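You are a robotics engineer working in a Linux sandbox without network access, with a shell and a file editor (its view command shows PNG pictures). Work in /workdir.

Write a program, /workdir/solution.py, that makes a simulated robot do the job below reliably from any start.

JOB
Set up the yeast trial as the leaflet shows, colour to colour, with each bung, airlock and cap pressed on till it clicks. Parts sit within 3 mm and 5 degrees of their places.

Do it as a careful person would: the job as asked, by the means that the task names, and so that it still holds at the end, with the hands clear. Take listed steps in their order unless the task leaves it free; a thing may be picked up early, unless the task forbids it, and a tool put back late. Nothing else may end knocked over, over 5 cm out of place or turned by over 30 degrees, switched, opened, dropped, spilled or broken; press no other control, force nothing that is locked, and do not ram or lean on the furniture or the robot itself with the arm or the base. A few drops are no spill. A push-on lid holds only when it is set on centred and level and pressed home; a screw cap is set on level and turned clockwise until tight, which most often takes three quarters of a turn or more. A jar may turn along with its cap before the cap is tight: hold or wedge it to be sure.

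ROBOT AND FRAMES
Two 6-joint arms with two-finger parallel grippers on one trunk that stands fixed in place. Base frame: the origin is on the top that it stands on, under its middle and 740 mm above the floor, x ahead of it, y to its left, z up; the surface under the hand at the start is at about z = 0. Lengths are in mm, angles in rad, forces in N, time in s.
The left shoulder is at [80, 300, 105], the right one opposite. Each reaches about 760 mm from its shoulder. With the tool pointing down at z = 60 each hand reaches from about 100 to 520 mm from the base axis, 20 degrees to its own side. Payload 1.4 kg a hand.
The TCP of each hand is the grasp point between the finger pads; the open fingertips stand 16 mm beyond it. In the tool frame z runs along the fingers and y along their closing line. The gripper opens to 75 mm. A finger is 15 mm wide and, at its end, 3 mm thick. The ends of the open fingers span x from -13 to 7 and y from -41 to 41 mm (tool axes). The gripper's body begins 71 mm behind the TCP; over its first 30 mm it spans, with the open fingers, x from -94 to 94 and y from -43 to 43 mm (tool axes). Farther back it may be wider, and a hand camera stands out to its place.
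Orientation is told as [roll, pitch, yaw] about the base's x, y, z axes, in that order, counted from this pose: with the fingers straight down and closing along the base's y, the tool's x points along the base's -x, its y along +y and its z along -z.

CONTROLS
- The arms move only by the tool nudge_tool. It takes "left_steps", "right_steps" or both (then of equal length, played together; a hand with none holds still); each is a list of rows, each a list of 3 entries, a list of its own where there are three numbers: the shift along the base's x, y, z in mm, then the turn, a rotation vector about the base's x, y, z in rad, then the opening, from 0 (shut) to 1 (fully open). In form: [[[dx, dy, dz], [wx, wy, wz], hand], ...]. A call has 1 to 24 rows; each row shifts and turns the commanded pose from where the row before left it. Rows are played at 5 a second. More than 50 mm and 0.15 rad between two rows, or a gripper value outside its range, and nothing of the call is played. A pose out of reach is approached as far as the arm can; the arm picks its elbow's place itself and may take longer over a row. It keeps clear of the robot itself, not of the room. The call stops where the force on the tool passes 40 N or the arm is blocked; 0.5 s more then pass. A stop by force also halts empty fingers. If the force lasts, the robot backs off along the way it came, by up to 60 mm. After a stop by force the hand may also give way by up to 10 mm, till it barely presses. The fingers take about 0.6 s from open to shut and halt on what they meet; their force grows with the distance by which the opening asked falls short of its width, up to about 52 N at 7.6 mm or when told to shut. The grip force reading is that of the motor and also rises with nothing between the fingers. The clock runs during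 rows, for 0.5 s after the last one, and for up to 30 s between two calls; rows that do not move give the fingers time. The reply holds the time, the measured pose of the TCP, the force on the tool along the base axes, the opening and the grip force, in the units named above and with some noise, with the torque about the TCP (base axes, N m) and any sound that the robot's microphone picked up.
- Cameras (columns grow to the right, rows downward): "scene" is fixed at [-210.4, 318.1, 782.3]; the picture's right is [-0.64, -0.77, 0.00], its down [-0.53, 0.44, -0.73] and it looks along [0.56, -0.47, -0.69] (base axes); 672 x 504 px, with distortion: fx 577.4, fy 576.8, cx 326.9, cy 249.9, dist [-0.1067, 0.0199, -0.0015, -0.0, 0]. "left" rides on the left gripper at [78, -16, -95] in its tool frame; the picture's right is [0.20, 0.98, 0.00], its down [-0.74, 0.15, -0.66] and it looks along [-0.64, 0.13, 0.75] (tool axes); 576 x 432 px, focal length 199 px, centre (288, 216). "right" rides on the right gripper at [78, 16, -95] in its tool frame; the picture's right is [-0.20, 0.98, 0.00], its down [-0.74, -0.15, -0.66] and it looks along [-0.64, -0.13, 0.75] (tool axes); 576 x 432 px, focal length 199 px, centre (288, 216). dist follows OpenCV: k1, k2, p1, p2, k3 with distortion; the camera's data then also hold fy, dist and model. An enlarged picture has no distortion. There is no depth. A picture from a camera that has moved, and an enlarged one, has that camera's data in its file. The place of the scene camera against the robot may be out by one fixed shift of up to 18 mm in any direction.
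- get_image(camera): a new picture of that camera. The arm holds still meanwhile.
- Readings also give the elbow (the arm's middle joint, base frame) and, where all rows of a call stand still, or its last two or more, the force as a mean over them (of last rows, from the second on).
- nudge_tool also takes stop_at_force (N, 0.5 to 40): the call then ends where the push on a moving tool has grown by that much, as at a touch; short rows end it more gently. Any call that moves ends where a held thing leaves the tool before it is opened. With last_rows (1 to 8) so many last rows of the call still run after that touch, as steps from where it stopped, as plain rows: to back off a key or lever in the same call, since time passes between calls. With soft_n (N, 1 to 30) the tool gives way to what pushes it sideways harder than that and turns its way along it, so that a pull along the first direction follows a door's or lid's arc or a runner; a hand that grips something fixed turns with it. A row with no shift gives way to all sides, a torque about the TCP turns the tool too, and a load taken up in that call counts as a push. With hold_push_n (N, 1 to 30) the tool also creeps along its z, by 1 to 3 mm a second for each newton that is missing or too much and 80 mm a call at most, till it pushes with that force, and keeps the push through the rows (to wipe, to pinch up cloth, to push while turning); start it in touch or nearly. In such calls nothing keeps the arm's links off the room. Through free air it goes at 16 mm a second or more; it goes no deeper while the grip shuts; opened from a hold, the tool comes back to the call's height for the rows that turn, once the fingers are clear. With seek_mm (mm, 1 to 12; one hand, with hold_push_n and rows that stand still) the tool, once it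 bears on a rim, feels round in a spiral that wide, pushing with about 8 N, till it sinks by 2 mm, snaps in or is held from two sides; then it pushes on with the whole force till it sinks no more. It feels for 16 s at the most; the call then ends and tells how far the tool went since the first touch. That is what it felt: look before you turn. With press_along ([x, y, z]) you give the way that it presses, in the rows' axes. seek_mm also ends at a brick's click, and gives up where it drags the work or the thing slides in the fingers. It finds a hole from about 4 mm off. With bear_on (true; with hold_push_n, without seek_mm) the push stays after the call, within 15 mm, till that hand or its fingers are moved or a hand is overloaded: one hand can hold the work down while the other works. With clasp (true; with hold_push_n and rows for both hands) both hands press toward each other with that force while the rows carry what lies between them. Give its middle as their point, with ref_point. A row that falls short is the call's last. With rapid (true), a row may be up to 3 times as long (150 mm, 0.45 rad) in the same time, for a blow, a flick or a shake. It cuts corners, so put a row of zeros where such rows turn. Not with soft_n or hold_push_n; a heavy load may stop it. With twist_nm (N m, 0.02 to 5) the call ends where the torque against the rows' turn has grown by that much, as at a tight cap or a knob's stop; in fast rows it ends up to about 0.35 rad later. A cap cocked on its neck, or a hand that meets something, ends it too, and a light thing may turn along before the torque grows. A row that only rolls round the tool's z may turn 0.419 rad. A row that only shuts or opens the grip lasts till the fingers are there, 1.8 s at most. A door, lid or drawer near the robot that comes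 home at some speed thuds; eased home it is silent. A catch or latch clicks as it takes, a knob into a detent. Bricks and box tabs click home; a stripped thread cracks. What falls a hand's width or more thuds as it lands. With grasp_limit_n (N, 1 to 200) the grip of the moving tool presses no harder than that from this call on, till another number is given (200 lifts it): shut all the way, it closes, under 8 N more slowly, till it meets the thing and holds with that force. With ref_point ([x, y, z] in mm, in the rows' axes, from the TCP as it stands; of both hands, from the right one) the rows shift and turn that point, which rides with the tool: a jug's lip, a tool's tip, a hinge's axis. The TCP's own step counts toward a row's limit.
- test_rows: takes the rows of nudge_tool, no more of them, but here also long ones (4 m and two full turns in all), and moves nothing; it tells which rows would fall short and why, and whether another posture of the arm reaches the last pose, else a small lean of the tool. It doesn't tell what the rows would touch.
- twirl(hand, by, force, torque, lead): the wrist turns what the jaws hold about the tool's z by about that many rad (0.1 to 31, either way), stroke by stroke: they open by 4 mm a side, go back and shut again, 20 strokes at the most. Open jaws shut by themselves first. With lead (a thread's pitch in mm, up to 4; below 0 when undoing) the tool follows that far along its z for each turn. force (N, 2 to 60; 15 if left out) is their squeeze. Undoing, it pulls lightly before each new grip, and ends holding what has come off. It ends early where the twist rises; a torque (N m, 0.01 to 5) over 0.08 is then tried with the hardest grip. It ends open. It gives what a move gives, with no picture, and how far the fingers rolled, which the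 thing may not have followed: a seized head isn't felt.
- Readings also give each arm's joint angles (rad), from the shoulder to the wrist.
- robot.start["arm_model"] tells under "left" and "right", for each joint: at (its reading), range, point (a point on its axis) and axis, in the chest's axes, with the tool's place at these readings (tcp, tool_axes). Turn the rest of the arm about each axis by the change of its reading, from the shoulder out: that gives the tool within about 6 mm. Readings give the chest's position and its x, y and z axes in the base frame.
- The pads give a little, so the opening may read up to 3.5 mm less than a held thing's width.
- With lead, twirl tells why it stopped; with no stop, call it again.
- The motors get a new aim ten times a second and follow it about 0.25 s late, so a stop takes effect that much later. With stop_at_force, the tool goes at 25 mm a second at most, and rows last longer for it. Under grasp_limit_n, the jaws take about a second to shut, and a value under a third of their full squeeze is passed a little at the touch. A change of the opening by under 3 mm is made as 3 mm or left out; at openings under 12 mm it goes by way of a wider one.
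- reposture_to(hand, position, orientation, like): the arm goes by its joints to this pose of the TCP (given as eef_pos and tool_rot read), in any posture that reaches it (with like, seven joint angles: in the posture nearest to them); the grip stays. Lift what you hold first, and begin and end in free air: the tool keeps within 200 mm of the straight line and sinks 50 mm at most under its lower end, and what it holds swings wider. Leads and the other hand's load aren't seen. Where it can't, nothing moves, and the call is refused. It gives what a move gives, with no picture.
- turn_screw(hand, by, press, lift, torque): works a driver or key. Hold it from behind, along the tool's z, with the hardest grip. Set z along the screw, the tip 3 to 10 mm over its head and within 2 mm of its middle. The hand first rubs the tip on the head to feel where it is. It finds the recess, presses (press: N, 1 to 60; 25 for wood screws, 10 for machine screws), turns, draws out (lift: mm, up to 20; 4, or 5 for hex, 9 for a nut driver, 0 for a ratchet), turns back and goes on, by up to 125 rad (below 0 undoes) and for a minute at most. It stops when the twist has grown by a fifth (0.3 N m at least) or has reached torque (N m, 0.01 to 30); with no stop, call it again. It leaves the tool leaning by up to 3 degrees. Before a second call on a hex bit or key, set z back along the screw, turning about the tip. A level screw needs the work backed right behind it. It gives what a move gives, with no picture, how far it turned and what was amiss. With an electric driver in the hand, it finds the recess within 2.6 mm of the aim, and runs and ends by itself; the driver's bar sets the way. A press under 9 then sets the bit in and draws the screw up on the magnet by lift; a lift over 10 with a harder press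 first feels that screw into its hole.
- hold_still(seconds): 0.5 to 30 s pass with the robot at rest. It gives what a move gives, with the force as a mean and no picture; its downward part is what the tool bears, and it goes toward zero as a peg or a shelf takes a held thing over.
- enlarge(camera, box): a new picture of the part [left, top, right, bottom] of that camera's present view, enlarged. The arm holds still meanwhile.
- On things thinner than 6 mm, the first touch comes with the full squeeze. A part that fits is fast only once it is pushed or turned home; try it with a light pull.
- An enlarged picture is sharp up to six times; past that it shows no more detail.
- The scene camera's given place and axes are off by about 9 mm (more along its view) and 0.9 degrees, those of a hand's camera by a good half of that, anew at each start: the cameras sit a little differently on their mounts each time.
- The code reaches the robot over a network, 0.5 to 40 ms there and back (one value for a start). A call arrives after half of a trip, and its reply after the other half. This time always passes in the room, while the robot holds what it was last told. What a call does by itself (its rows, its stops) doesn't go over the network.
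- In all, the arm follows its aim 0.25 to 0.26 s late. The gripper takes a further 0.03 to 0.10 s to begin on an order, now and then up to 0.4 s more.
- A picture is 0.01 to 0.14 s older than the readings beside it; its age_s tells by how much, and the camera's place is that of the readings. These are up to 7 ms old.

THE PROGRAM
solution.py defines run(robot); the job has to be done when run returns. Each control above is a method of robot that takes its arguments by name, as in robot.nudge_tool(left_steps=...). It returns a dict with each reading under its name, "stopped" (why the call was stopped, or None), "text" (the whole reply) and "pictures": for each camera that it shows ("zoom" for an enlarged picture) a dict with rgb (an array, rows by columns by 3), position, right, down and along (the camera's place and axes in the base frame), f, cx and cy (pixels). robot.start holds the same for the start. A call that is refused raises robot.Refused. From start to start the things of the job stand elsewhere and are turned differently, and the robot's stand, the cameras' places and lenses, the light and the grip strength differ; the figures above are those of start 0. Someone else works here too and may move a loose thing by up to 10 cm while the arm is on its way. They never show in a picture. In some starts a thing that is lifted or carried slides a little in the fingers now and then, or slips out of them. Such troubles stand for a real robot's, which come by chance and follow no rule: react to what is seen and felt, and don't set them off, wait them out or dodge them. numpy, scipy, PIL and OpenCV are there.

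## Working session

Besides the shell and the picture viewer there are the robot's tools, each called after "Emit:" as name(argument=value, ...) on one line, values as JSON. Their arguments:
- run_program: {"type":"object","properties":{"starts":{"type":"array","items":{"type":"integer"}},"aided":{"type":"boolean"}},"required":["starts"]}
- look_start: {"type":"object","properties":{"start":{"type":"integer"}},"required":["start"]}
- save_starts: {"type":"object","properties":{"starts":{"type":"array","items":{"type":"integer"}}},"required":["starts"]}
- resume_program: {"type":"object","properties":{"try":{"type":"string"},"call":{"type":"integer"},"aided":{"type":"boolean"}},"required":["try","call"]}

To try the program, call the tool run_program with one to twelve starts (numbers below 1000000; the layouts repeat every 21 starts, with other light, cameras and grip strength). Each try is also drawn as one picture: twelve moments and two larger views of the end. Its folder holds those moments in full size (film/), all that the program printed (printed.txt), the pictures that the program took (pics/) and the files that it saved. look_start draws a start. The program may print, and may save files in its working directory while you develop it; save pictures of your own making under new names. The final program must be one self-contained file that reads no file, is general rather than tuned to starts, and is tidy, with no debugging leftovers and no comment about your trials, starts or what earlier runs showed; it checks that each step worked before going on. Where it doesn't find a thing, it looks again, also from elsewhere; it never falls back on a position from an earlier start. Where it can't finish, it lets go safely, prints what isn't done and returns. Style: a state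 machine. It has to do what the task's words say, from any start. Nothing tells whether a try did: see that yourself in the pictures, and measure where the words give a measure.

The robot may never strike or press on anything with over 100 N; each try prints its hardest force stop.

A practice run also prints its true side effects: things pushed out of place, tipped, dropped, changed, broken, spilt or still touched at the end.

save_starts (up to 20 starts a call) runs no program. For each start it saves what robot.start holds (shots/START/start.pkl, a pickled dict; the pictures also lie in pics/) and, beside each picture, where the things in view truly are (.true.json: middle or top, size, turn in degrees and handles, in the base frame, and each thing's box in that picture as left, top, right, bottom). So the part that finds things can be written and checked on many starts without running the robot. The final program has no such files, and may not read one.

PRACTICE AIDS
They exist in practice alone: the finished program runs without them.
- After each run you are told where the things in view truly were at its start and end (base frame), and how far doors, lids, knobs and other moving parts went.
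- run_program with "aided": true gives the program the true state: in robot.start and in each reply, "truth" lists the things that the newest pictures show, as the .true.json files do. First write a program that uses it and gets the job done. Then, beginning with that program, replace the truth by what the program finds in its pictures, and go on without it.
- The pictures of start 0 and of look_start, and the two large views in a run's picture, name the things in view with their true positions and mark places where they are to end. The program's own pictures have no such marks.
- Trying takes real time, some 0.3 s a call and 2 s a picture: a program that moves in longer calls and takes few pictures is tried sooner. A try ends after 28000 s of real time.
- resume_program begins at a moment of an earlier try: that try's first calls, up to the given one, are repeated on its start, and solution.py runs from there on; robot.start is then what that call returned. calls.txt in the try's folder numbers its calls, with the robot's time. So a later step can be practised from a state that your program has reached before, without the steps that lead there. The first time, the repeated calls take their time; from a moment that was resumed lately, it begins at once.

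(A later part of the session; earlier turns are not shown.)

```bash
cd /workdir && cat m/d_view* m/da_wire* m/e_calib*
```

```text
# ---------------------------------------------------------------- pictures

# hue from, hue to (degrees) and least saturation, once the table is made grey
TINTS = {'red': (-15, 10.5, 0.36), 'yellow': (40, 62, 0.38), 'blue': (205, 240, 0.3),
         'cork': (10.5, 31, 0.25), 'wood': (27, 44, 0.22)}
WIDE = dict(f=199.1, cx=288.0, cy=216.0, rgb=np.zeros((432, 576, 3), np.uint8))


def sample(image, pixels):
    """Values of an image at places whose pixel centres lie at half numbers."""
    grid = (pixels - 0.5).astype(np.float32)
    return cv2.remap(image, grid[..., 0], grid[..., 1], cv2.INTER_LINEAR,
                     borderMode=cv2.BORDER_REPLICATE).astype(float)


class View:
    """A picture of a hand's camera, with the posture in which it was taken."""

    def __init__(self, arm, picture, other=None):
        self.arm, self.rgb = arm, picture['rgb']
        self.focal, self.centre = picture['f'], np.array([picture['cx'], picture['cy']])
        self.size = np.array(self.rgb.shape[1::-1])
        self.reading, self.opening = arm.reading, arm.width
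        self.reported = camera_pose(picture) if 'along' in picture else arm.reading @ arm.mount
        self.other = (other, other.angles, other.width) if other else None
        self.slack, self.backlash = np.zeros(6), BACKLASH * arm.heading
        self.features, self.matches = None, {}
        self.place()

    def place(self):
        """Works out where the camera was, by the arm's present calibration."""
        self.angles = self.arm.motor_angles(self.reported @ inverse(self.arm.mount)) - self.backlash
        self.pose = self.arm.camera(self.angles + self.slack)
        self.eye, self.cache = self.pose[:3, 3], {}

    def project(self, points):
        local = (points - self.eye) @ self.pose[:3, :3]
        depth = np.maximum(local[..., 2], 1.0)
        return local[..., :2] / depth[..., None] * self.focal + self.centre, depth

    def rays(self, pixels):
        flat = (pixels - self.centre) / self.focal
        return unit(np.c_[flat, np.ones(len(flat))] @ self.pose[:3, :3].T)

    def hidden(self):
        """The pixels that the robot's own arms cover."""
        if 'hidden' not in self.cache:
            mask = np.zeros(self.rgb.shape[:2], np.uint8)
            for arm, angles, opening in filter(None, [(self.arm, self.angles, self.opening),
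                                                      self.other]):
                centres, radii = arm.balls(angles, opening)
                pixels, depth = self.project(centres)
                stretch = length(centres - self.eye) / depth
                for k in np.nonzero((depth > radii + 8) & (stretch < 2.5))[0]:
                    size = (radii[k] + 2) * self.focal / depth[k] * np.sqrt(stretch[k])
                    cv2.circle(mask, pixels[k].astype(int).tolist(), int(size), 1, -1)
            self.cache['hidden'] = cv2.morphologyEx(mask, cv2.MORPH_CLOSE, np.ones((9, 9)))
        return self.cache['hidden']

    def shows(self, points, border=3, past_hand=True):
        pixels, depth = self.project(points)
        seen = (depth > 20) & (pixels > border).all(-1) & (pixels < self.size - border).all(-1)
        if past_hand:
            x, y = np.clip(pixels, 0, self.size - 1).astype(int).T
            seen &= self.hidden()[y, x].T == 0
        return seen

    def tinted(self, tint):
        """The pixels of one of the TINTS."""
        if tint not in self.cache:
            balanced = cv2.GaussianBlur(self.rgb, (0, 0), 0.7) / self.arm.white
            hue, saturation, value = cv2.split(
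                cv2.cvtColor(balanced.astype(np.float32), cv2.COLOR_RGB2HSV))
            hue[hue > 300] -= 360
            strong = value * saturation > 12
            for name, (low, high, least) in TINTS.items():
                self.cache[name] = np.packbits((hue >= low) & (hue < high) & (saturation > least)
                                               & strong, axis=1)
        return np.unpackbits(self.cache[tint], axis=1)


def table_white(views):
    """The colour that a camera gives to the table, the largest bright thing in its pictures."""
    pixels = np.vstack([view.rgb[::4, ::4].reshape(-1, 3) for view in views]).astype(float)
    pixels = pixels[pixels.max(1) < 245]
    bright = pixels[pixels.min(1) > np.percentile(pixels.min(1), 80)]
    return np.median(bright / bright.mean(1, keepdims=True), 0)


def outline(thing, pose, view):
    """Points round the coloured part of a thing as a view sees it, and the way out at each."""
    polygons = []
    for piece in thing.shape.coloured:
        points = apply(pose, piece)
        if thing.kind == 'bottle':
            facing = ((apply(inverse(pose), view.eye) - piece[:48]) * piece[:48])[:, :2].sum(1) > 0
            arc = np.roll(np.arange(48), -np.argmin(facing))
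            order = np.r_[arc[facing[arc]], 48 + arc[facing[arc]][::-1]]
        else:
            order = cv2.convexHull(view.project(points)[0].astype(np.float32), returnPoints=False)
        polygons.append(points[order.ravel()])
    flats = [view.project(polygon)[0] for polygon in polygons]
    points, normals = np.zeros((0, 3)), np.zeros((0, 2))
    for polygon, flat in zip(polygons, flats):
        if len(flat) < 3:
            continue
        sides = np.roll(flat, -1, 0) - flat
        run = np.r_[0, np.cumsum(length(sides))]
        along = np.linspace(0, run[-1], int(np.clip(run[-1] / 2, 12, 160)), endpoint=False)
        side = np.searchsorted(run, along, 'right') - 1
        share = ((along - run[side]) / length(sides)[side])[:, None]
        spots = polygon[side] * (1 - share) + np.roll(polygon, -1, 0)[side] * share
        sense = np.sign(cv2.contourArea(flat.astype(np.float32), oriented=True))
        outside = np.ones(len(spots), bool)
        for rival in (each.astype(np.float32) for each in flats if each is not flat):
            outside &= [cv2.pointPolygonTest(rival, pixel, True) < -0.5
                        for pixel in view.project(spots)[0].tolist()]
        points = np.vstack([points, spots[outside]])
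        normals = np.vstack([normals, sense * unit(sides[side, ::-1] * (1, -1))[outside]])
    return points, normals


def find_edges(view, tint, pixels, normals, reach):
    """How far along each normal the tint ends, in pixels; NaN where it does not."""
    step = max(0.5, reach / 12)
    offsets = step * np.arange(-int(reach / step) - 5, int(reach / step) + 6)
    probes = pixels[:, None] + offsets[:, None] * normals[:, None]
    inside, rgb = sample(view.tinted(tint) * np.uint8(255), probes) / 255, sample(view.rgb, probes)
    contrast = np.pad(length(rgb[:, 2:] - rgb[:, :-2]), ((0, 0), (1, 1)))
    ends = ((inside[:, :-10] + inside[:, 2:-8]) * (2 - inside[:, 8:-2] - inside[:, 10:])) / 4
    worth = (ends > 0.45) * ends * contrast[:, 5:-5] * (1 - 0.4 * np.abs(offsets[5:-5]) / reach)
    near = worth.argmax(1)[:, None] + np.arange(2, 9)
    weights = np.take_along_axis(contrast, near, 1) ** 2 + 1e-6
    return np.where(worth.max(1) > 3, (offsets[near] * weights).sum(1) / weights.sum(1), np.nan)


def fit(thing, views, spread, reaches=(6, 3, 1.5, 1), pose=None):
    """Moves a thing's outline onto the edges in the views.

    spread is how far its middle may be off along, and about, the base's axes; reaches are how far
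    edges are sought in each round. Gives the pose and the share of the outline that was found.
    """
    start = (thing.pose if pose is None else pose) @ shift(0, 0, thing.shape.middle)
    middle, stiffness = start, np.diag(np.maximum(spread, 1e-5) ** -2.0)
    for reach in reaches:
        pose = middle @ shift(0, 0, -thing.shape.middle)
        normal, pull = stiffness, -stiffness @ difference(start, middle)
        found = sought = 0.0
        for view in views:
            points, normals = outline(thing, pose, view)
            seen = view.shows(points)
            if seen.sum() < 8:
                continue
            pixels, depth = view.project(points[seen])
            normals, scale = normals[seen], view.focal / depth.mean()
            offsets = find_edges(view, thing.colour, pixels, normals, max(1.5, reach * scale))
            share = seen.mean() / seen.sum()
            found += share * (np.abs(offsets) < max(0.8, 0.7 * scale)).sum()
            sought += share * seen.sum()
            inward = -(normals * (pixels - view.centre)).sum(1) / view.focal
            by_shift = np.c_[normals, inward] @ view.pose[:3, :3].T * (view.focal / depth)[:, None]
            slopes = np.c_[by_shift, np.cross(points[seen] - middle[:3, 3], by_shift)]
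            weights = np.nan_to_num(1 / (1 + (offsets / max(0.5, reach * scale / 3)) ** 2) ** 2)
            weights *= 30 * share / max(0.3, 0.1 * scale) ** 2
            normal = normal + slopes.T @ (slopes * weights[:, None])
            pull = pull + slopes.T @ (np.nan_to_num(offsets) * weights)
        middle = moved(middle, np.linalg.solve(normal, pull))
        middle = respun(middle, start) if thing.kind in KINDS else middle
    return middle @ shift(0, 0, -thing.shape.middle), found / max(sought, 0.5)



# ---------------------------------------------------------------- close measurement

def rims_and_limbs(lines, eye):
    """Points on the edges that an eye sees of lines turned about z, and points just beyond them."""
    spots = []
    for line in lines:
        for r, z in line:
            spots += [((r, angle, z), (r, angle + 0.01, z))
                      for angle in np.linspace(0, 2 * np.pi, int(2 * r) + 20, endpoint=False)]
        for (r, z), (next_r, next_z) in itertools.pairwise(line):
            slope = (next_r - r) / (next_z - z + 1e-9)
            grazing = (r + slope * (eye[2] - z)) / length(eye[:2])
            for side in (1, -1) if abs(grazing) < 1 else ():
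                angle = np.arctan2(eye[1], eye[0]) + side * np.arccos(grazing)
                spots += [[(r + slope * up, angle, z + up) for up in (rise, rise + 0.1)]
                          for rise in np.arange(0.7, next_z - z, 1.4)]
    r, angle, z = np.reshape(spots, (-1, 2, 3)).T
    return np.stack([r * np.cos(angle), r * np.sin(angle), z], -1)


def wireframe(thing, pose, view, blockers=()):
    """The points of a round part's edges that a view shows, and the normal in the picture at each."""
    eye, held = apply(inverse(pose), view.eye)[0], view.arm.held
    skin, within = (rims_and_limbs(lines, eye) for lines in (thing.shape.profile, thing.shape.within))
    points, beyond = apply(pose, np.concatenate([skin, within], 1))
    sight = points[:, None] + unit(view.eye - points)[:, None] * np.arange(3, 90, 3)[:, None]
    seen = gaps(sight, 0, thing.at(pose).solids()) > -0.3
    seen[skin.shape[1]:] = True
    seen &= view.shows(points, past_hand=thing is not held)
    for blocker in blockers:
        seen &= gaps(sight, 0, blocker.solids()) > -0.3
    if thing is held and thing.shape.soft:
        seen &= np.abs(apply(inverse(view.arm.tool()), points)[:, 1]) < view.opening / 2 - 1
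    along = unit(view.project(beyond)[0] - view.project(points)[0])
    return points[seen], along[seen, ::-1] * (1, -1)


def coloured_share(thing, pose, view, blockers=()):
    """How much of what a view shows of a part's coloured side does have its colour."""
    piece = thing.shape.coloured[0]
    middle = piece.mean(0)
    points = apply(pose, middle + (piece - middle) * (0.9, 0.9, 0.5))
    seen = view.shows(points) & ((points - apply(pose, middle)) @ (view.eye - points[0]) > 0)
    sight = points[:, None] + unit(view.eye - points)[:, None] * np.arange(3, 90, 3)[:, None]
    for blocker in blockers:
        seen &= gaps(sight, 0, blocker.solids()) > 0
    if seen.sum() < 5:
        return 1.0
    return sample(view.tinted(thing.colour), view.project(points[seen])[0][None]).mean()


def edge_strengths(view, points, normals, reach):
    """Offsets (mm) along the normals, and from 0 to 1 how clear an edge there is at each."""
    pixels, depth = view.project(points)
    scale = (view.focal / depth)[:, None, None]
    offsets = np.arange(-reach, reach, 0.6 / scale.mean())
    probes = pixels[:, None] + scale * offsets[:, None] * normals[:, None]
    along = scale * normals[:, None, ::-1] * (1, -1)
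    image = cv2.GaussianBlur(np.sqrt(view.rgb + np.float32(10)), (0, 0), 0.7)
    rgb = np.mean([sample(image, probes + step * along) for step in np.linspace(-0.7, 0.7, 5)], 0)
    contrast = length(gaussian_filter1d(rgb, 1.0, axis=1, order=1))
    sharp = np.maximum(contrast - grey_opening(contrast, (1, 13)), 0)
    sharp *= contrast == maximum_filter1d(contrast, 3)
    return offsets, sharp**2 / (sharp**2 + (1.5 * np.median(contrast) + 0.02) ** 2)


def align(thing, view, spread, axes=np.eye(3), blockers=()):
    """Moves a round part's wireframe onto the edges in a close view, from many beginnings.

    spread is how far its middle may be off along, and about, the axes.
    Gives the pose and the share of the wireframe that was found.
    """
    start, to_foot = thing.pose @ shift(0, 0, thing.shape.middle), shift(0, 0, -thing.shape.middle)
    basis = np.kron(np.eye(2), axes) * spread
    best, random = np.zeros(6), np.random.default_rng(0)
    for reach, count, scatter in ((13, 300, 1.0), (4, 60, 0.3), (3, 1, 0.0)):
        middle = moved(start, basis @ best)
        points, normals = wireframe(thing, middle @ to_foot, view, blockers)
        if len(points) < 30:
            return thing.pose, 0.0
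        inward = -(normals * (view.project(points)[0] - view.centre)).sum(1) / view.focal
        by_shift = np.c_[normals, inward] @ view.pose[:3, :3].T
        slopes = np.c_[by_shift, np.cross(points - middle[:3, 3], by_shift)] @ basis
        offsets, strengths = edge_strengths(view, points, normals, reach)
        rows, step = np.arange(len(points)), offsets[1] - offsets[0]
        trials = best + scatter * random.normal(size=(count, 6)) * (np.arange(count) > 0)[:, None]
        for blur in np.hypot((1.2, 0.6, 0.3, 0.2)[0 if count > 1 else 2:], step):
            bell = np.exp(-0.5 * ((offsets - offsets[:, None]) / blur) ** 2)
            mass = strengths @ bell + 1e-9
            nearest, worth = (strengths * offsets) @ bell / mass, np.minimum(mass, 1)
            for _ in range(4):
                columns = np.rint(((trials - best) @ slopes.T + reach) / step).astype(int)
                columns = np.clip(columns, 0, len(offsets) - 1)
                weighted = worth[rows, columns][:, None] * slopes.T * (150 / len(points) / blur**2)
                pull = weighted @ (nearest[rows, columns] + slopes @ best)[..., None]
                trials = np.linalg.solve(weighted @ slopes + np.eye(6), pull)[..., 0]
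        scores = worth[rows, columns].mean(1)
        winner = np.argmax(150 * scores - 0.5 * length(trials) ** 2)
        best = trials[winner]
    return respun(moved(start, basis @ best), start) @ to_foot, scores[winner]

# ---------------------------------------------------------------- calibration

SLACK_SPREAD = np.array([0.05, 0.06, 0.06, 0.08, 0.12, 0.12]) * DEG


def find_features(view):
    """Features, found in a conformal copy of the picture so that its rim is not stretched."""
    def flatten(pixels):
        bent = (pixels - (330, 270)) / (3 * view.focal)
        return 2 * bent / (1 - (bent * bent).sum(-1, keepdims=True))

    source = flatten(np.indices((540, 660))[::-1].transpose(1, 2, 0)) * view.focal + view.centre
    grey = sample(np.sqrt(cv2.cvtColor(view.rgb, cv2.COLOR_RGB2GRAY) * np.float32(255)), source)
    hidden = cv2.dilate(view.hidden(), np.ones((21, 21)))
    free = (sample(hidden, source) == 0) & (np.abs(source - view.centre) < view.centre - 4).all(-1)
    sift = cv2.SIFT_create(2000, contrastThreshold=0.012, enable_precise_upscale=True)
    spots, looks = sift.detectAndCompute(grey.astype(np.uint8), free.astype(np.uint8))
    if looks is None:
        return np.zeros((0, 2)), np.zeros((0, 128), np.float32)
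    places = flatten(np.array([spot.pt for spot in spots]))
    return places, np.sqrt(looks / looks.sum(1, keepdims=True))


def match(first, second):
    """Pairs of indices of the features that two views have in common."""
    (places_a, looks_a), (places_b, looks_b) = first.features, second.features
    none = np.zeros((0, 2), int)
    if min(len(looks_a), len(looks_b)) < 20 or first.pose[:3, 2] @ second.pose[:3, 2] < 0.1:
        return none
    alike = looks_a @ looks_b.T
    a, b = np.arange(len(alike)), alike.argmax(1)
    best, mutual = alike[a, b], alike.argmax(0)[b] == a
    alike[a, b] = 0
    pairs = np.c_[a, b][mutual & (1 - best < 0.58 * (1 - alike.max(1)))]
    rays_a, rays_b = (view.rays(places[pairs[:, k]] * view.focal + view.centre)
                      for k, (view, places) in enumerate([(first, places_a), (second, places_b)]))
    between = second.eye - first.eye
    pairs = pairs[np.abs(np.cross(rays_a, rays_b) @ between) < 0.15 * length(between) + 15]
    if len(pairs) < 16:
        return none
    _, good = cv2.findEssentialMat(places_a[pairs[:, 0]], places_b[pairs[:, 1]], np.eye(3),
                                   cv2.RANSAC, 0.999, 0.7 / first.focal)
    return none if good is None or good.sum() < 16 else pairs[good[:, 0] > 0]


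def find_tracks(views):
    """Sightings of features seen three times or more: which view, which feature, and where."""
    for view in views:
        view.features = view.features or find_features(view)
    counts = [len(view.features[0]) for view in views]
    starts, links = np.cumsum([0] + counts), []
    for (i, first), (j, second) in itertools.combinations(enumerate(views), 2):
        if second not in first.matches:
            first.matches[second] = match(first, second)
        links.append(first.matches[second] + (starts[i], starts[j]))
    links = np.vstack(links)
    graph = sparse.coo_matrix((np.ones(len(links)), links.T), (starts[-1], starts[-1]))
    _, track = connected_components(graph, directed=False)
    seen_in = np.repeat(np.arange(len(views)), counts)
    sightings = np.bincount(track)
    distinct = np.bincount(np.unique(np.c_[track, seen_in], axis=0)[:, 0])
    keep = ((distinct >= 3) & (sightings == distinct))[track]
    places = np.vstack([view.features[0] for view in views])
    return seen_in[keep], np.unique(track[keep], return_inverse=True)[1], places[keep]


def summed(index, values):
    total = np.zeros((index.max() + 1,) + values.shape[1:])
    np.add.at(total, index, values)
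    return total


def triangulate(track, eyes, rays):
    """The point nearest to the rays of each track; a far one where they do not meet ahead."""
    across = np.eye(3) - rays[:, :, None] * rays[:, None]
    points = np.linalg.solve(summed(track, across) + 1e-6 * np.eye(3),
                             summed(track, across @ eyes[..., None]))[..., 0]
    behind = ((points[track] - eyes) * rays).sum(1) < 60
    points[track[behind]] = (eyes + 1500 * rays)[behind]
    return points


def camera_poses(arms, views, unknowns):
    """Camera poses for the arms' flaws and the views' slack, and how they change with these."""
    count = len(FLAW_USUAL)
    slack = unknowns[2 * count:].reshape(-1, 6)
    poses, slopes = np.zeros((len(views), 4, 4)), np.zeros((len(views), 6, len(unknowns)))
    for n, arm in enumerate(arms):
        own = np.array([k for k, view in enumerate(views) if view.arm is arm])
        angles = np.array([views[k].angles for k in own]) + slack[own]
        flaws = unknowns[n * count:(n + 1) * count]
        poses[own] = arm.camera(angles, flaws)
        for k, step in enumerate(np.eye(count) * 1e-5):
            slopes[own, :, n * count + k] = difference(poses[own], arm.camera(angles, flaws + step))
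        for k, step in enumerate(np.eye(6) * 1e-5):
            slopes[own, :, 2 * count + 6 * own + k] = difference(poses[own],
                                                                 arm.camera(angles + step, flaws))
    return poses, slopes.reshape(-1, len(unknowns)) / 1e-5


def calibrate(arms, views):
    """Fits the arms' flaws to what the views share (bundle adjustment); gives the sure points."""
    seen_in, track, places = find_tracks(views)
    usual = np.r_[FLAW_USUAL, FLAW_USUAL, np.zeros(6 * len(views))]
    stiffness = np.r_[FLAW_SPREAD, FLAW_SPREAD, np.tile(SLACK_SPREAD, len(views))] ** -2.0
    unknowns = np.concatenate([arm.flaws for arm in arms] + [view.slack for view in views])
    focal, points = views[0].focal, None

    def spread_out(blocks, index):
        return sparse.bsr_matrix((blocks, index, np.arange(len(index) + 1))).tocsr()

    for step in range(24):
        poses, slopes = camera_poses(arms, views, unknowns)
        axes, eyes = poses[seen_in, :3, :3], poses[seen_in, :3, 3]
        if step in (0, 6, 12):
            rays = (axes @ np.c_[places, np.ones(len(places))][..., None])[..., 0]
            points = triangulate(track, eyes, unit(rays))
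        sight = points[track] - eyes
        local = (sight[:, None] @ axes)[:, 0]
        depth = np.maximum(local[:, 2:], 20)
        flat = local[:, :2] / depth
        miss = length(flat - places) * focal
        weight = (local[:, 2] > 20) / np.hypot(1, miss / max(0.5, 12 * 0.75**step)) / 0.4 * focal
        by_point = ((axes[:, :, :2] - axes[:, :, 2:] * flat[:, None]).transpose(0, 2, 1)
                    * (weight[:, None] / depth)[..., None])
        by_camera = np.concatenate([-by_point, np.cross(by_point, sight[:, None])], 2)
        error = ((flat - places) * weight[:, None]).ravel()
        curvature = summed(track, by_point.transpose(0, 2, 1) @ by_point)
        damping = 1e-7 + 1e-5 * np.trace(curvature, axis1=1, axis2=2)
        doubt = np.linalg.inv(curvature + damping[:, None, None] * np.eye(3))
        on_points, on_cameras = spread_out(by_point, track), spread_out(by_camera, seen_in)
        freed, coupling = spread_out(doubt, np.arange(len(doubt))), on_cameras.T @ on_points
        used = slopes[:on_cameras.shape[1]]
        reduced = (on_cameras.T @ on_cameras - coupling @ freed @ coupling.T).toarray()
        pull = on_cameras.T @ error - coupling @ (freed @ (on_points.T @ error))
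        change = -np.linalg.solve(used.T @ reduced @ used + np.diag(stiffness),
                                  used.T @ pull + stiffness * (unknowns - usual))
        points -= (freed @ (on_points.T @ error + coupling.T @ (used @ change))).reshape(-1, 3)
        unknowns += change
    arms[0].flaws, arms[1].flaws, slack = np.split(unknowns, [len(FLAW_USUAL), 2 * len(FLAW_USUAL)])
    for view, own in zip(views, slack.reshape(-1, 6)):
        view.slack = own
        view.place()
    log('BA', len(views), len(points), np.median(miss).round(2), (miss < 1).mean().round(2), np.bincount(seen_in[miss < 1]).tolist())  # DEV
    sure = (np.bincount(track, miss < 1) >= 3) & (np.trace(doubt, axis1=1, axis2=2) < 16)
    return points[sure]
```

```bash
cd /workdir && cat m/f_find* m/g_plan*
```

```text
# ---------------------------------------------------------------- finding things

ON_TABLE = np.array([30, 30, 2, 0, 0, 0.5])
ANYHOW = np.array([30, 30, 30, 0.5, 0.5, 0.5])
SEARCH = (16, 12, 8, 5, 3, 1.5, 1)
REACH = 800.0


def table_grid(step):
    x, y = np.meshgrid(np.arange(-80, 860, step), np.arange(-800, 600, step))
    return np.stack([x, y, 0 * x], -1).astype(float)


def in_reach(points):
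    return np.hypot(points[..., 0] - 60, np.abs(points[..., 1]) - 300) < REACH


def find_leaflet(points):
    """The leaflet, as the leaning plane that holds the most features."""
    points = points[in_reach(points) & (points[:, 2] > 15) & (points[:, 2] < CEILING)]
    best = (0, None, None)
    for yaw in np.arange(-120, 120, 0.5) * DEG:
        face = turn(2, yaw) @ turn(1, LEAFLET_LEAN - np.pi / 2)
        local = points @ face[:3, :3]
        alike = np.abs(local[:, 2] - local[:, 2:]) < 3
        if alike.size and alike.sum(1).max() > best[0]:
            best = (alike.sum(1).max(), face, local[alike[alike.sum(1).argmax()]])
    count, face, local = best
    if count < 15:
        return None
    local = local[np.abs(local[:, 1] - np.median(local[:, 1])) < 420]
    low, high = np.sort(local[:, 1])[[1, -2]]
    depth = np.median(local[:, 2])
    centre = ((CEILING / 2 - 9 - face[2, 2] * depth) / face[2, 0], (low + high) / 2, depth)
    log('leaflet', count, round(high - low))  # DEV
    return Thing('leaflet', 'white', face @ shift(centre))


def best_views(thing, views, count):
    """The views in which most of a thing's colour shows where the thing is thought to be."""
    worth = np.zeros(len(views))
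    for k, view in enumerate(views):
        if view.shows(thing.middle[None], past_hand=False)[0]:
            points, normals = outline(thing, thing.pose, view)
            pixels, depth = view.project(points)
            if len(points):
                inside = pixels - normals * 5 * view.focal / depth.mean()
                coloured = view.shows(points) * sample(view.tinted(thing.colour), inside[None])[0]
                worth[k] = coloured.mean() ** 2 * cv2.contourArea(pixels.astype(np.float32)) ** 0.4
    return [views[k] for k in np.argsort(-worth)[:count] if worth[k] > 0.08 * worth.max()]


def find_block(kind, tint, views, taken=()):
    """The rack or the stand, as the place where the views agree that its top face lies."""
    _, high, long, wide, _ = SHAPES[kind].solids[0]
    grid = table_grid(5) + high * UP
    votes, voters = np.zeros((2,) + grid.shape[:2])
    for view in views:
        seen = view.shows(grid.reshape(-1, 3)).reshape(votes.shape) & in_reach(grid)
        votes += seen * sample(view.tinted(tint), view.project(grid)[0])
        voters += seen
    agreed = (votes / (voters + 0.5)) ** 2
    for thing in taken:
        local = np.abs(apply(inverse(thing.pose), grid))
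        agreed[(local[..., :2] < np.add(thing.shape.solids[0][2:4], 8)).all(-1)] = 0
    best, around = (0.0, None), np.indices((81, 81))[::-1].transpose(1, 2, 0) * 5.0 - 200
    for yaw in np.arange(0, 180, 3) * DEG:
        beyond = (np.abs(around @ turn(2, yaw)[:2, :2]) - (long, wide)).max(-1)
        score = cv2.filter2D(agreed, -1, ((beyond < 0) * 2.0 - (beyond < 15)) / (beyond < 0).sum())
        if score.max() > best[0]:
            best = (score.max(), shift(*grid.reshape(-1, 3)[score.argmax(), :2], 0) @ turn(2, yaw))
    if best[0] < 0.12:
        return None
    thing = Thing(kind, tint, best[1])
    thing.pose, score = fit(thing, best_views(thing, views, 10), ON_TABLE, SEARCH[2:])
    log(kind, round(best[0], 2), round(score, 2))  # DEV
    return thing


def find_wells(rack, views):
    """The pose of a bottle in each well, in the rack's frame, by the colour of the label in front of the well."""
    places = (-WELL_PITCH, 0, WELL_PITCH)
    votes = np.zeros((3, 3))
    for (k, place), side, view in itertools.product(enumerate(places), (-1, 1), views):
        face = side * rack.shape.solids[0][3]
        label = apply(rack.pose, np.array([(place + x, face, 21) for x in (-14, -7, 0, 7, 14)]))
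        if side * unit(view.eye - label[2]) @ rack.pose[:3, 1] > 0.25 and view.shows(label).all():
            pixels = view.project(label)[0][None]
            votes[k] += [sample(view.tinted(colour), pixels).mean() for colour in COLOURS]
    order = max(itertools.permutations(range(3)), key=lambda order: votes[range(3), order].sum())
    log('labels', votes.round(1).tolist())  # DEV
    if np.sort(votes[range(3), order])[1] < 0.9:
        return None
    return {COLOURS[colour]: shift(place, 0, WELL_FLOOR) for place, colour in zip(places, order)}


def coloured_spots(views, colour):
    """Places where blobs of a colour, of about the size of a part, meet in several views."""
    blobs = []
    for k, view in enumerate(views):
        mask = cv2.morphologyEx(view.tinted(colour), cv2.MORPH_CLOSE, np.ones((3, 3)))
        _, _, stats, centres = cv2.connectedComponentsWithStats(mask)
        for area, ray in zip(stats[1:, 4], view.rays(centres[1:] + 0.5)):
            if area > 20 and ray[2] < 0.1:
                span = np.sqrt(area * (ray @ view.pose[:3, 2]) ** 3) / view.focal
                blobs.append((k, span, *view.eye, *ray))
    if len(blobs) < 2:
        return []
    source, spans, eyes, rays = np.split(np.array(blobs), [1, 2, 5], axis=1)
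    pairs = np.argwhere((source < source.T) & (rays @ rays.T < np.cos(6 * DEG)))
    if not len(pairs):
        return []
    points = triangulate(np.arange(pairs.size) // 2, eyes[pairs.ravel()], rays[pairs.ravel()])
    points = points[in_reach(points) & (points[:, 2] > -12) & (points[:, 2] < 240)]
    depth = points @ rays.T - (eyes * rays).sum(1)
    miss = np.sqrt(np.maximum(cdist(points, eyes) ** 2 - depth**2, 0))
    size = depth * spans.T
    support = np.maximum(1 - (miss / 14) ** 2, 0) * (size > 19) * (size < 62)
    spots = []
    while len(points) and len(spots) < 14 and support.sum(1).max() > 1.2:
        best = support.sum(1).argmax()
        spots.append(points[best])
        support[:, support[best] > 0] = 0
        support[length(points - points[best]) < 28] = 0
    return spots


def resting_height(shape, pose):
    """How high the lowest point of a round part lies."""
    return min(pose[2, 3] + z * pose[2, 2] - solid[4] * np.sin(lean(pose))
               for solid in shape.solids for z in solid[:2])


def guesses(kind, spot, usual):
    """Poses in which a part may be at a spot, each with how far it may be off."""
    shape = SHAPES[kind]
    leans = (90 * (kind == 'airlock'),) if usual else (0, 45, 90, 135, 180)
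    for angle in leans:
        for yaw in range(0, 360, 30) if angle % 180 else (0,):
            pose = shift(spot) @ turn(2, yaw * DEG) @ turn(1, angle * DEG) @ shift(0, 0, -shape.middle)
            height = resting_height(shape, pose)
            if usual and abs(height) < 12 + 0.3 * shape.height:
                yield shift(0, 0, -height) @ pose, ON_TABLE
            elif not usual and height > -18:
                yield pose, ANYHOW


def stem_contrast(pose, views):
    """How much the place of an airlock's white stem stands out from what is beside it."""
    total = 0.0
    for view in views:
        stem = apply(pose, np.linspace((0, 0, 4), (0, 0, 17), 6))
        aside = 8 * unit(np.cross(pose[:3, 2], view.eye - stem[0]))
        probes = np.array([stem + aside * k for k in (-1, -0.25, 0.25, 1)])
        if view.shows(probes.reshape(-1, 3)).all():
            grey = sample(view.rgb, view.project(probes)[0]).min(-1).mean(1)
            total += np.clip((grey[1:3].max() - grey[[0, 3]].mean()) / (grey.mean() + 10), -0.1, 0.25)
    return total / max(len(views), 1)


def identify(kind, colour, spot, views, usual):
    """The best fit of a kind of part at a spot: its score and the part."""
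    tried, near = [], None
    for pose, spread in guesses(kind, spot, usual):
        part = Thing(kind, colour, pose)
        near = best_views(part, views, 4) if near is None else near
        part.pose, score = fit(part, near, spread, SEARCH[:5])
        tried.append((score, len(tried), part, spread))
    fits = [(0.0, None)]
    for _, _, part, spread in sorted(tried, reverse=True)[:2]:
        near = best_views(part, views, 5)
        for flip in (0, np.pi) if kind == 'airlock' else (0,):
            middle = shift(0, 0, part.shape.middle)
            pose, score = fit(part, near, spread, pose=part.pose @ middle @ turn(1, flip) @ inverse(middle))
            score += stem_contrast(pose, near) if kind == 'airlock' else 0
            fits.append((score * (len(near) > 1), Thing(kind, colour, pose)))
    return max(fits, key=lambda each: each[0])


def find_parts(views, colour, kinds, known):
    """Those parts of these kinds and this colour that the views show, apart from known things."""
    spots, found = coloured_spots(views, colour), []
    for usual in (True, False):
        solids = TRUNK + [each for thing in [*known, *found] for each in thing.solids()
                          if thing.colour == colour or thing.kind not in KINDS]
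        free = [spot for spot in spots if gaps(spot[None, None], 0, solids)[0] > 7]
        fits = [identify(kind, colour, spot, views, usual) for spot in free
                for kind in set(kinds) - {part.kind for part in found}]
        log(colour, usual, [(part.kind, *part.middle.round().tolist(), round(float(score), 2)) for score, part in fits if score > 0.4])  # DEV
        for score, part in sorted(fits, key=lambda each: -each[0]):
            if score > 0.55 and all(part.kind != rival.kind and length(part.middle - rival.middle) > 28
                                    for rival in found):
                found.append(part)
    return found


# ---------------------------------------------------------------- free space

CEILING = 282.0  # nothing on the table is taller
STAND_OFF = 50.0  # the length of the straight way to and from a grasp
JOINT_LEVERS = np.array([500, 450, 350, 220, 170, 110.0])


class World:
    """What is known of the table, and the ways that are free for the arms."""

    def __init__(self, arms):
        self.arms = arms
        self.things, self.wells = {}, None
        self.doubt = CEILING  # below this height there may be things that are not known
        self.random = np.random.default_rng(1)

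    def other(self, arm):
        return self.arms[arm is self.arms[0]]

    def parts(self):
        return [thing for thing in self.things.values() if thing.kind in KINDS]

    def missing(self):
        """The kinds and colours of the parts whose place is not known."""
        return [(kind, colour) for kind in KINDS for colour in COLOURS
                if f'{colour} {kind}' not in self.things]

    def missing_height(self):
        return max((SHAPES[kind].height for kind, _ in self.missing()), default=0)

    def obstacles(self, arm, leave_out=(), parked=False):
        other = self.other(arm)
        centres, radii = other.balls(other.rest if parked else other.angles, OPEN)
        solids = TRUNK + [solid(shift(centre), (0, 0, radius), radius, 25)
                          for k, (centre, radius) in enumerate(zip(centres, radii))
                          if radius > 15 or k % 9 == 0]
        for thing in self.things.values():
            if thing not in leave_out and thing is not arm.held:
                solids += thing.solids(6 if thing.kind == 'leaflet' else 0)
        return solids

    def clearance(self, arm, angles, opening, solids, load=None):
        """The narrowest gap round the arm and its load (a part and its grasp), per posture."""
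        result = np.full(len(angles), -99.0)
        valid = np.nonzero(leeway(angles) > 0)[0]
        for some in np.array_split(valid, len(valid) // 200 + 1) if len(valid) else ():
            centres, radii = arm.balls(angles[some], opening)
            if load:
                part, grasp = load
                balls = part.balls()
                poses = arm.tool(angles[some]) @ inverse(grasp)
                centres = np.concatenate([centres, apply(poses, balls[:, :3])], 1)
                radii = np.r_[radii, balls[:, 3]]
            height = centres[..., 2] - radii
            height -= self.doubt * (length(centres[..., :2] - arm.foot[:2, 3]) + radii > 170)
            height *= np.where(radii < 4, 3, 1)  # fingertips may come closer to the table
            own = length(centres[:, 10:, None] - centres[:, None, :4]) - radii[10:, None] - 60
            result[some] = np.min([gaps(centres, radii, solids), height.min(1), own.min((1, 2)),
                                   centres[..., 0].min(1) + 160], 0)
            if load and part.kind == 'bottle':
                result[some[lean(poses) > max(20 * DEG, lean(part.pose) + 5 * DEG)]] = -99.0
        return result

    def way_out(self, arm, tool, opening, solids, load=None):
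        """The best direction for a straight move away from a pose of the tool, or None."""
        ways = unit(np.array([UP - 0.8 * tool[:3, 2], UP, 0.3 * UP - tool[:3, 2]]))
        steps = np.linspace(0.2, 1, 5) * STAND_OFF
        postures = arm.solve(np.array([shift(way * step) @ tool for way in ways for step in steps]))
        room = self.clearance(arm, postures, opening, solids, load).reshape(3, -1)
        room = np.minimum(room, 60 * leeway(postures).reshape(3, -1) - 1).min(1)
        return ways[np.minimum(room, 6).argmax()] if room.max() > 2 else None

    def route(self, arm, goal, opening):
        """Postures that lead freely from the arm's present one to the goal, or None."""
        solids, load = self.obstacles(arm), arm.held and (arm.held, arm.grasp)
        ends = np.clip([arm.angles, goal], LOWER + 1e-3, UPPER - 1e-3)
        room = self.clearance(arm, ends, opening, solids, load)

        def margin(postures):
            away = cdist(postures * JOINT_LEVERS, ends * JOINT_LEVERS)
            return np.minimum(14, (np.minimum(room, 8) - 1.5 + 0.08 * away).min(1))

        def free(postures):
            return self.clearance(arm, postures, opening, solids, load) > margin(postures)

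        def passable(a, b):
            return free(np.linspace(a, b, int(length((b - a) * JOINT_LEVERS) / 12) + 3)).all()

        if passable(*ends):
            return [goal]
        for count in (500, 2500):
            blend = np.clip(self.random.uniform(-0.3, 1.3, (count, 1)), 0, 1)
            scatter = self.random.normal(size=(count, 6)) * self.random.uniform(0.05, 0.5, (count, 1))
            nodes = ends[0] + blend * (ends[1] - ends[0]) + scatter
            nodes[::2, 3] -= scatter[::2, 1:4].sum(1)
            nodes = np.vstack([ends, nodes[(leeway(nodes) > 0.05) & free(nodes)][:count // 5]])
            costs, checked = cdist(nodes * JOINT_LEVERS, nodes * JOINT_LEVERS) + 40, set()
            for _ in range(count // 3):
                total, before = dijkstra(costs, indices=1, return_predecessors=True)
                if np.isinf(total[0]):
                    break
                path = [0]
                while path[-1] != 1:
                    path.append(before[path[-1]])
                for a, b in set(itertools.pairwise(path)) - checked:
                    if not passable(nodes[a], nodes[b]):
                        costs[a, b] = costs[b, a] = 0
                        break
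                    checked.add((a, b))
                else:
                    return list(nodes[path[1:]])
        return None

    def viewpoints(self, arm, targets, count, distance=300.0):
        """Unlike postures that together give the best sight of the targets, in a handy order."""
        low, high = (-1.7, -0.7, -1.1, -1.3, -1.3, -1.9), (1.7, 1.5, 1.2, 1.4, 1.3, 1.9)
        angles = self.random.uniform(low, high, (8000, 6))
        tools = arm.tool(angles)
        angles = angles[(tools[:, 2, 3] > max(110, self.doubt)) & (tools[:, 2, 2] < 0.1)
                        & (np.abs(tools[:, 1, 3]) < 640)]
        room = self.clearance(arm, angles, OPEN, self.obstacles(arm))
        angles = angles[room > (14 if self.doubt == CEILING else 35)]
        lens, cameras = View(arm, WIDE), arm.camera(angles)
        seen = lens.shows(apply(lens.pose @ inverse(cameras), targets), 25)
        sight = cameras[:, None, :3, 3] - targets
        worth = (seen * np.minimum(1, distance / length(sight)) ** 2
                 * np.clip(1.5 * unit(sight)[..., 2], 0, 1))
        need, novelty, chosen = np.ones(len(targets)), np.ones(len(angles)), []
        for _ in range(count):
            best = np.argmax(worth @ need * novelty)
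            chosen.append(angles[best])
            need *= 1 - 0.75 * np.sqrt(worth[best])
            novelty *= 1 - 0.9 * np.exp(-(length((angles - angles[best])[:, 1:]) / 0.9) ** 2)
            novelty[best] = 0
        tour = [arm.angles]
        while chosen:
            tour.append(chosen.pop(np.argmin(length((chosen - tour[-1]) * JOINT_LEVERS))))
        return tour[1:]
```

```bash
cd /workdir && cat m/h_robot* m/i_survey* m/j_grasp*
```

```text
# ---------------------------------------------------------------- moving and looking

class Rig:
    """The robot's controls in terms of the calibrated arms."""

    def __init__(self, robot):
        self.robot = robot
        self.arms = [Arm(name, robot.start) for name in ('left', 'right')]
        self.world = World(self.arms)
        self.snaps = 0

    def call(self, control, **arguments):
        """Uses one of the robot's controls, and listens for parts that snap home."""
        try:
            reply = getattr(self.robot, control)(**arguments)
        except self.robot.Refused as refusal:
            raise Trouble(f'a call was refused: {refusal}') from refusal
        self.snaps += any('snap' in line or 'click' in line
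                          for line in reply['text'].splitlines() if line.startswith('heard'))
        return reply

    def play(self, arm, readings, rest=0, **options):
        """Commands these poses, one to a row. Tells whether every row was played."""
        rows = []
        for reading in [*readings, *[readings[-1]] * rest]:
            step = difference(arm.aim, reading)
            parts = int(max(length(step[:3]) / 49, length(step[3:]) / 0.148)) + 1
            rows += [[(step[:3] / parts).tolist(), (step[3:] / parts).tolist(),
                      arm.opening / OPEN]] * parts
            arm.command(reading)
        for first in range(0, len(rows), 24):
            reply = self.call('nudge_tool', **{arm.name + '_steps': rows[first:first + 24]}, **options)
            for each in self.arms:
                each.update(reply)
            self.reply = reply  # DEV
            trace(self, arm, reply)  # DEV
            if reply['stopped'] or 'measured one' in reply['text']:
                log('STOP', reply['stopped'], [k for k in reply if k not in self.robot.start and 'mean' not in k and 'allow' not in k])  # DEV
                arm.aim, arm.heading = arm.reading, np.zeros(6)
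                return False
        return True

    def sweep(self, arm, postures, pace=1.0):
        """Goes through the postures, easing into and out of each."""
        path = [arm.angles]
        for goal in postures:
            start = path[-1]
            trail = arm.motor_pose(np.linspace(start, goal, 9))
            steps = difference(trail[:-1], trail[1:])
            size = 8 * max(length(steps[:, :3]).max() / 48, length(steps[:, 3:]).max() / 0.145)
            share = np.linspace(0, 1, int(1.3 * size / pace) + 3)[1:, None]
            path += list(start + (goal - start) * (share - 0.3 * np.sin(2 * np.pi * share) / (2 * np.pi)))
        if not self.play(arm, arm.motor_pose(np.array(path[1:])), rest=1):
            raise Trouble(f'the {arm.name} arm was stopped on its way')

    def travel(self, arm, goal):
        postures = self.world.route(arm, goal, max(arm.opening, arm.width))
        if postures is None:
            raise Trouble(f'the {arm.name} arm finds no free way')
        self.sweep(arm, postures, 0.7 if arm.held else 1.0)

    def follow(self, arm, postures, joints=6, bias=None, push=0.0, **options):
        """Goes through nearby postures and pushes down with this force.

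        It makes up for the drag of so many joints, counted from the shoulder.
        """
        if not leeway(postures).min() > -3 * DEG:
            raise Trouble(f'the {arm.name} arm cannot reach there')
        steps = np.diff([arm.angles, *postures], axis=0)
        turning = (np.abs(postures[-1] - arm.angles) > DRAG / 2) & (np.arange(6) < joints)
        heading = np.where(turning, np.sign(steps), arm.heading)
        aims = postures + (arm.bias() + DRAG * heading if bias is None else bias)
        aims -= arm.yielding(postures, push * UP)
        return self.play(arm, arm.motor_pose(np.clip(aims, LOWER, UPPER)), **options)

    def glide(self, arm, tool, step=10.0, **options):
        """Moves the tool straight to a true pose, by this many millimetres a row."""
        start = arm.tool()
        change = difference(start, tool)
        count = int(max(length(change[:3]) / step, length(change[3:]) / (0.008 * step))) + 1
        poses = np.array([moved(start, change * (k + 1) / count) for k in range(count)])
        return self.follow(arm, arm.solve(poses), **options)

    def creep(self, arm, step):
        """Shifts the tool a little. In one steady descent the joints' drag stays the same."""
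        return self.glide(arm, shift(step) @ arm.tool(), 3, joints=1)

    def settle(self, arm, tool, point=(0, 0, 0), step=10.0, within=0.8, trims=7):
        """Brings the tool to a true pose, then trims this point of it with the three big joints."""
        free = True
        for _ in range(2):
            miss = difference(arm.tool(), tool)
            if free and (length(miss[:3]) > 4 or length(miss[3:]) > 1.2 * DEG):
                free = self.glide(arm, tool, step)
        first = difference(arm.tool(), tool); tries = 0  # DEV
        for tries in range(trims):
            probes = arm.angles + 1e-3 * np.eye(4, 6, -1)
            places = (arm.tool(probes) @ np.r_[point, 1])[:, :3]
            miss = (tool @ np.r_[point, 1])[:3] - places[0]
            if not free or length(miss * (1, 1, 0.7)) < within:
                break
            slopes = (places[1:] - places[0]) / 1e-3
            trim = np.linalg.solve(slopes @ slopes.T + 300 * np.eye(3), slopes @ miss)
            free = self.follow(arm, arm.angles + np.r_[0.8 * trim, 0, 0, 0][None])
        log('   settle', first[:3], first[3:] / DEG, tries, miss, difference(arm.tool(), tool)[3:] / DEG)  # DEV
        if not free:
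            raise Trouble(f'the {arm.name} hand met something')

    def set_fingers(self, arm, opening, **options):
        arm.opening = min(opening, OPEN)
        self.play(arm, [arm.aim], **options)

    def parked(self, arm):
        return np.abs(arm.angles - arm.rest).max() < 0.1

    def park(self, arm):
        if not self.parked(arm):
            self.travel(arm, arm.rest)

    def look(self, arm):
        picture = self.call('get_image', camera=arm.name)['pictures'][arm.name]
        return View(arm, picture, self.world.other(arm))

    def tour(self, arm, targets, count, distance):
        """Views of the targets from as many of this number of postures as the arm gets to."""
        views = []
        self.park(self.world.other(arm))
        for posture in self.world.viewpoints(arm, targets, count, distance):
            with suppress(Trouble):
                self.travel(arm, posture)
                views.append(self.look(arm))
        return views

    def zoom(self, arm, points):
        """An enlarged view of the points, or None where they lie outside the picture."""
        lens = View(arm, WIDE)
        pixels = lens.project(points[lens.shows(points, past_hand=False)])[0]
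        if len(pixels) < len(points) / 2:
            return None
        low, high = pixels.min(0), pixels.max(0)
        half = lens.size / 2 * np.clip(((high - low + 24) / lens.size).max() * 1.1, 1 / 6, 0.9)
        middle = np.clip((low + high) / 2, half, lens.size - half)
        box = np.r_[middle - half, middle + half].round().astype(int).tolist()
        picture = self.call('enlarge', camera=arm.name, box=box)['pictures']['zoom']
        return View(arm, picture, self.world.other(arm))


# ---------------------------------------------------------------- the survey

class Survey:
    """Calibrates the arms and fills the world with what stands on the table."""

    def __init__(self, rig):
        self.rig, self.arms, self.world = rig, rig.arms, rig.world
        self.views = []

    def run(self):
        """Looks from above the tallest thing till all is found, then closer."""
        for arm in self.arms:
            self.rig.sweep(arm, [np.r_[arm.angles[0], arm.rest[1:]]])
        table = table_grid(50).reshape(-1, 3)
        for count in (12, 7, 7):
            self.tour(table[table[:, 1] < 500], count, 300)
            if len(self.world.things) == 3 + len(KINDS) * len(COLOURS):
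                break
        for _ in range(3):
            if not {'cork rack', 'white leaflet'} <= set(self.world.things):
                raise Trouble('the rack or the leaflet is not to be seen')
            self.world.doubt = self.world.missing_height()
            labels = apply(self.world.things['cork rack'].pose, block(2 * WELL_PITCH, 90, 20)[1::2])
            self.tour(np.array([*(part.middle for part in self.world.parts()), *labels]), 10, 200)
            if self.world.wells:
                return
        raise Trouble("the rack's labels cannot be read")

    def tour(self, targets, count, distance):
        """Each arm looks at the targets on its side from several postures."""
        for arm in sorted(self.arms, key=lambda arm: self.rig.parked(arm)):
            own = targets[(length(targets - arm.foot[:3, 3]) < REACH)
                          & (targets[:, 1] * arm.side > -260)]
            self.views += self.rig.tour(arm, own, count, distance)
        self.find(self.calibrate())

    def calibrate(self):
        for arm in self.arms:
            own = [view for view in self.views if view.arm is arm]
            arm.white = table_white(own)
            arm.mount = moved(arm.mount, np.median(
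                [difference(arm.mount, inverse(view.reading) @ view.reported) for view in own], 0))
        for view in self.views:
            view.place()
        return calibrate(self.arms, self.views)

    def find(self, points):
        """Finds the things anew, after a calibration."""
        leaflet, rack = find_leaflet(points), find_block('rack', 'cork', self.views)
        stand = rack and find_block('stand', 'wood', self.views, [rack])
        found = [thing for thing in (leaflet, rack, stand) if thing]
        for colour in COLOURS:
            found += find_parts(self.views, colour, KINDS, found)
        self.world.things = {str(thing): thing for thing in found}
        self.level(found)
        self.world.wells = rack and find_wells(rack, self.views)

    def level(self, things):
        """Makes the plane that the things stand on z = 0."""
        standing = [thing for thing in things if thing.kind not in ('leaflet', 'airlock')
                    and lean(thing.pose) < 2 * DEG]
        feet = np.array([fit(thing, best_views(thing, self.views, 8), ON_TABLE * (1, 1, 5, 1, 1, 1))
                         [0][:3, 3] for thing in standing]).reshape(-1, 3)
        terms, weights = np.c_[feet[:, 1], -feet[:, 0], np.ones(len(feet))], np.ones(len(feet))
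        for _ in range(10):
            plane = np.linalg.solve(terms.T * weights @ terms + np.diag([1e4, 1e4, 0.01]),
                                    terms.T * weights @ -feet[:, 2])
            weights = 1 / (1 + (terms @ plane + feet[:, 2]) ** 2)
        log('level', plane * [57, 57, 1], (terms @ plane + feet[:, 2]).round(1))  # DEV
        correction = motion([0, 0, plane[2], plane[0], plane[1], 0])
        for arm in self.arms:
            arm.level = correction @ arm.level
        for view in self.views:
            view.place()
        for thing in things:
            thing.pose = shift(apply(correction, thing.pose[:3, 3])[0] - thing.pose[:3, 3]) @ thing.pose



# ---------------------------------------------------------------- choosing grasps

TILTS = np.arange(-180, 180, 10) * DEG
SPINS = turn(2, np.arange(0, 360, 10) * DEG)
HOVER = 14.0                       # how far over its seat a part is lined up
WIDE_GAP, NARROW_GAP = 22.0, 14.0  # how much wider than a part the fingers take and leave it
DETOUR_COST = 6.0                  # of putting a part down on the way, to take it anew


def grasps(arm, part):
    """The poses of the tool, in a part's frame, in which the hand can hold it, and their costs."""
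    choices = list(itertools.product(enumerate(part.shape.grips), TILTS))
    poses = np.array([shift(0, 0, height) @ turn(1, np.pi - tilt) @ shift(-x, 0, -z)
                      for (_, (height, x, z)), tilt in choices])
    hand = arm.hand_balls(part.shape.width + 2)
    fits = gaps(apply(poses, hand[:, :3]), hand[:, 3], part.at(np.eye(4)).solids()) > 0
    return poses[fits], np.array([0.6 * rank for (rank, _), _ in choices])[fits]


def touches(part):
    """The poses of the tool, in a part's frame, in which the fingertips press on its top."""
    tilts = np.arange(10, 81, 10) * DEG
    return shift(0, 0, part.shape.height) @ turn(1, np.pi - tilts) @ shift(-6, 0, -16)


@dataclass
class Stance:
    """A pose of the tool at a part, and the direction in which the open hand leaves it."""
    cost: float
    arm: Arm
    tool: np.ndarray
    way: np.ndarray


class Stances:
    """The ways in which an arm can 'take', 'leave', 'seat' or 'press' a part in one pose."""

    def __init__(self, world, arm, part, pose, role, poses, costs=None):
        costs = np.zeros(len(poses)) if costs is None else costs
        self.world, self.arm, self.role = world, arm, role
        self.part, self.pose, self.grasps = part, pose, poses
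        self.opening = {'take': part.shape.width + WIDE_GAP,
                        'press': part.shape.tips}.get(role, part.shape.width + NARROW_GAP)
        self.pushes = role in ('seat', 'press')
        self.solids = world.obstacles(arm, [part], parked=True)
        self.tools = pose @ SPINS @ poses[:, None]
        angles, slant = arm.solve(self.tools), np.abs(self.tools[..., 2, 1])
        valid = (leeway(angles) > 0.04) & (slant < 0.3) & np.isfinite(costs)[:, None]
        angles = angles[valid]
        room = world.clearance(arm, angles, self.opening, self.solids)
        self.costs, self.ways = np.full(valid.shape, np.inf), {}
        self.costs[valid] = (np.where(room > 3, 10 / np.clip(room, 3, 25), np.inf)
                             + 0.2 / leeway(angles) + 10 * slant[valid]
                             + (100 if self.pushes else 20) * length(arm.yielding(angles, 10 * UP)))
        self.costs += costs[:, None]

    def free(self):
        """Costs that rule out, for another pose, the grasps that are of no use in this one."""
        return np.where(np.isfinite(self.costs.min(1)), 0, np.inf)

    def best(self, index):
        """The cheapest stance with one grasp that can also be reached and left, or None."""
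        while np.isfinite(self.costs[index].min()):
            key = (index, self.costs[index].argmin())
            if key not in self.ways:
                self.ways[key] = self.way(self.tools[key], self.grasps[index])
            if self.ways[key] is not None:
                return Stance(self.costs[key], self.arm, self.tools[key], self.ways[key])
            self.costs[key] = np.inf
        return None

    def cheapest(self):
        """The cheapest stance with any of the grasps, or None."""
        return cheapest(map(self.best, range(len(self.grasps))))

    def way(self, tool, grasp):
        world, arm, part = self.world, self.arm, self.part
        if self.pushes:
            rise = np.linspace(0, part.shape.sinks + HOVER + 4, 4)
            postures = arm.solve(np.array([shift(each * UP) @ tool for each in rise]))
            if (leeway(postures).min() < 0.04
                    or world.clearance(arm, postures, self.opening, self.solids).min() < 3):
                return None
        elif world.way_out(arm, tool, part.shape.width, self.solids, (part, grasp)) is None:
            return None
        return world.way_out(arm, tool, self.opening, self.solids + part.at(self.pose).solids())


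@dataclass
class Move:
    """A plan to take a part with one arm and to bring it to its seat or to a resting place."""
    cost: float
    part: Thing
    take: Stance
    goal: np.ndarray
    role: str


def pair_up(take, leave):
    """The cheapest move that has the same grasp in both poses, or None."""
    while True:
        totals = take.costs.min(1) + leave.costs.min(1)
        index = totals.argmin()
        if np.isinf(totals[index]):
            return None
        start, end = take.best(index), leave.best(index)
        if start and end and start.cost + end.cost <= totals[index]:
            return Move(totals[index], take.part, start, leave.pose, leave.role)


def cheapest(choices):
    return min(filter(None, choices), key=lambda choice: choice.cost, default=None)


def resting_places(world, part, lying):
    """Poses of a part, upright or lying, on roomy spots of the table between the arms."""
    solids = TRUNK + [each for thing in world.things.values() if thing is not part
                      for each in thing.solids()]
    spots = np.array(list(itertools.product(range(160, 461, 30), range(-330, 331, 30), [0.0])))
    room = gaps(spots[:, None] + 15 * UP, 0, solids)
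    worth = np.minimum(room, 100) - 0.15 * length(spots - (320, 0, 0)) - 999 * (room < 58)
    for _ in range(8):
        spot = spots[worth.argmax()]
        if worth.max() < -500:
            return
        worth[length(spots - spot) < 110] = -999
        for yaw in range(0, 360, 30) if lying else (0,):
            pose = (shift(spot) @ turn(2, yaw * DEG) @ turn(1, lying * np.pi / 2)
                    @ shift(0, 0, -part.shape.height / 2))
            yield shift(0, 0, -resting_height(part.shape, pose)) @ pose


def plan_move(world, part, seat):
    """The next move for a part: straight to its seat, or first to where it can be taken better."""
    choices = {arm: grasps(arm, part) for arm in world.arms}

    def stances(arm, pose, role, costs):
        return Stances(world, arm, part, pose, role, choices[arm][0], costs)

    takes = [stances(arm, part.pose, 'take', costs) for arm, (_, costs) in choices.items()]
    seats = [] if seat is None else [stances(arm, seat, 'seat', 0 * costs)
                                     for arm, (_, costs) in choices.items()]
    direct = cheapest(map(pair_up, takes, seats))
    if direct and direct.cost < 2 * DETOUR_COST:
        return direct
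    detours, first_legs = [], []
    lying = part.kind == 'airlock' or (part.kind != 'bottle' and lean(part.pose) > 135 * DEG)
    for pose in resting_places(world, part, lying):
        first = cheapest(pair_up(take, stances(take.arm, pose, 'leave', take.free())) for take in takes)
        second = first and cheapest(pair_up(stances(end.arm, pose, 'take', end.free()), end)
                                    for end in seats)
        first_legs.append(first)
        if second:
            detours.append(replace(first, cost=DETOUR_COST + first.cost / 2 + second.cost))
        if len(detours) == (8 if lying else 2):
            break
    return cheapest([direct, *detours]) or cheapest(first_legs)
```

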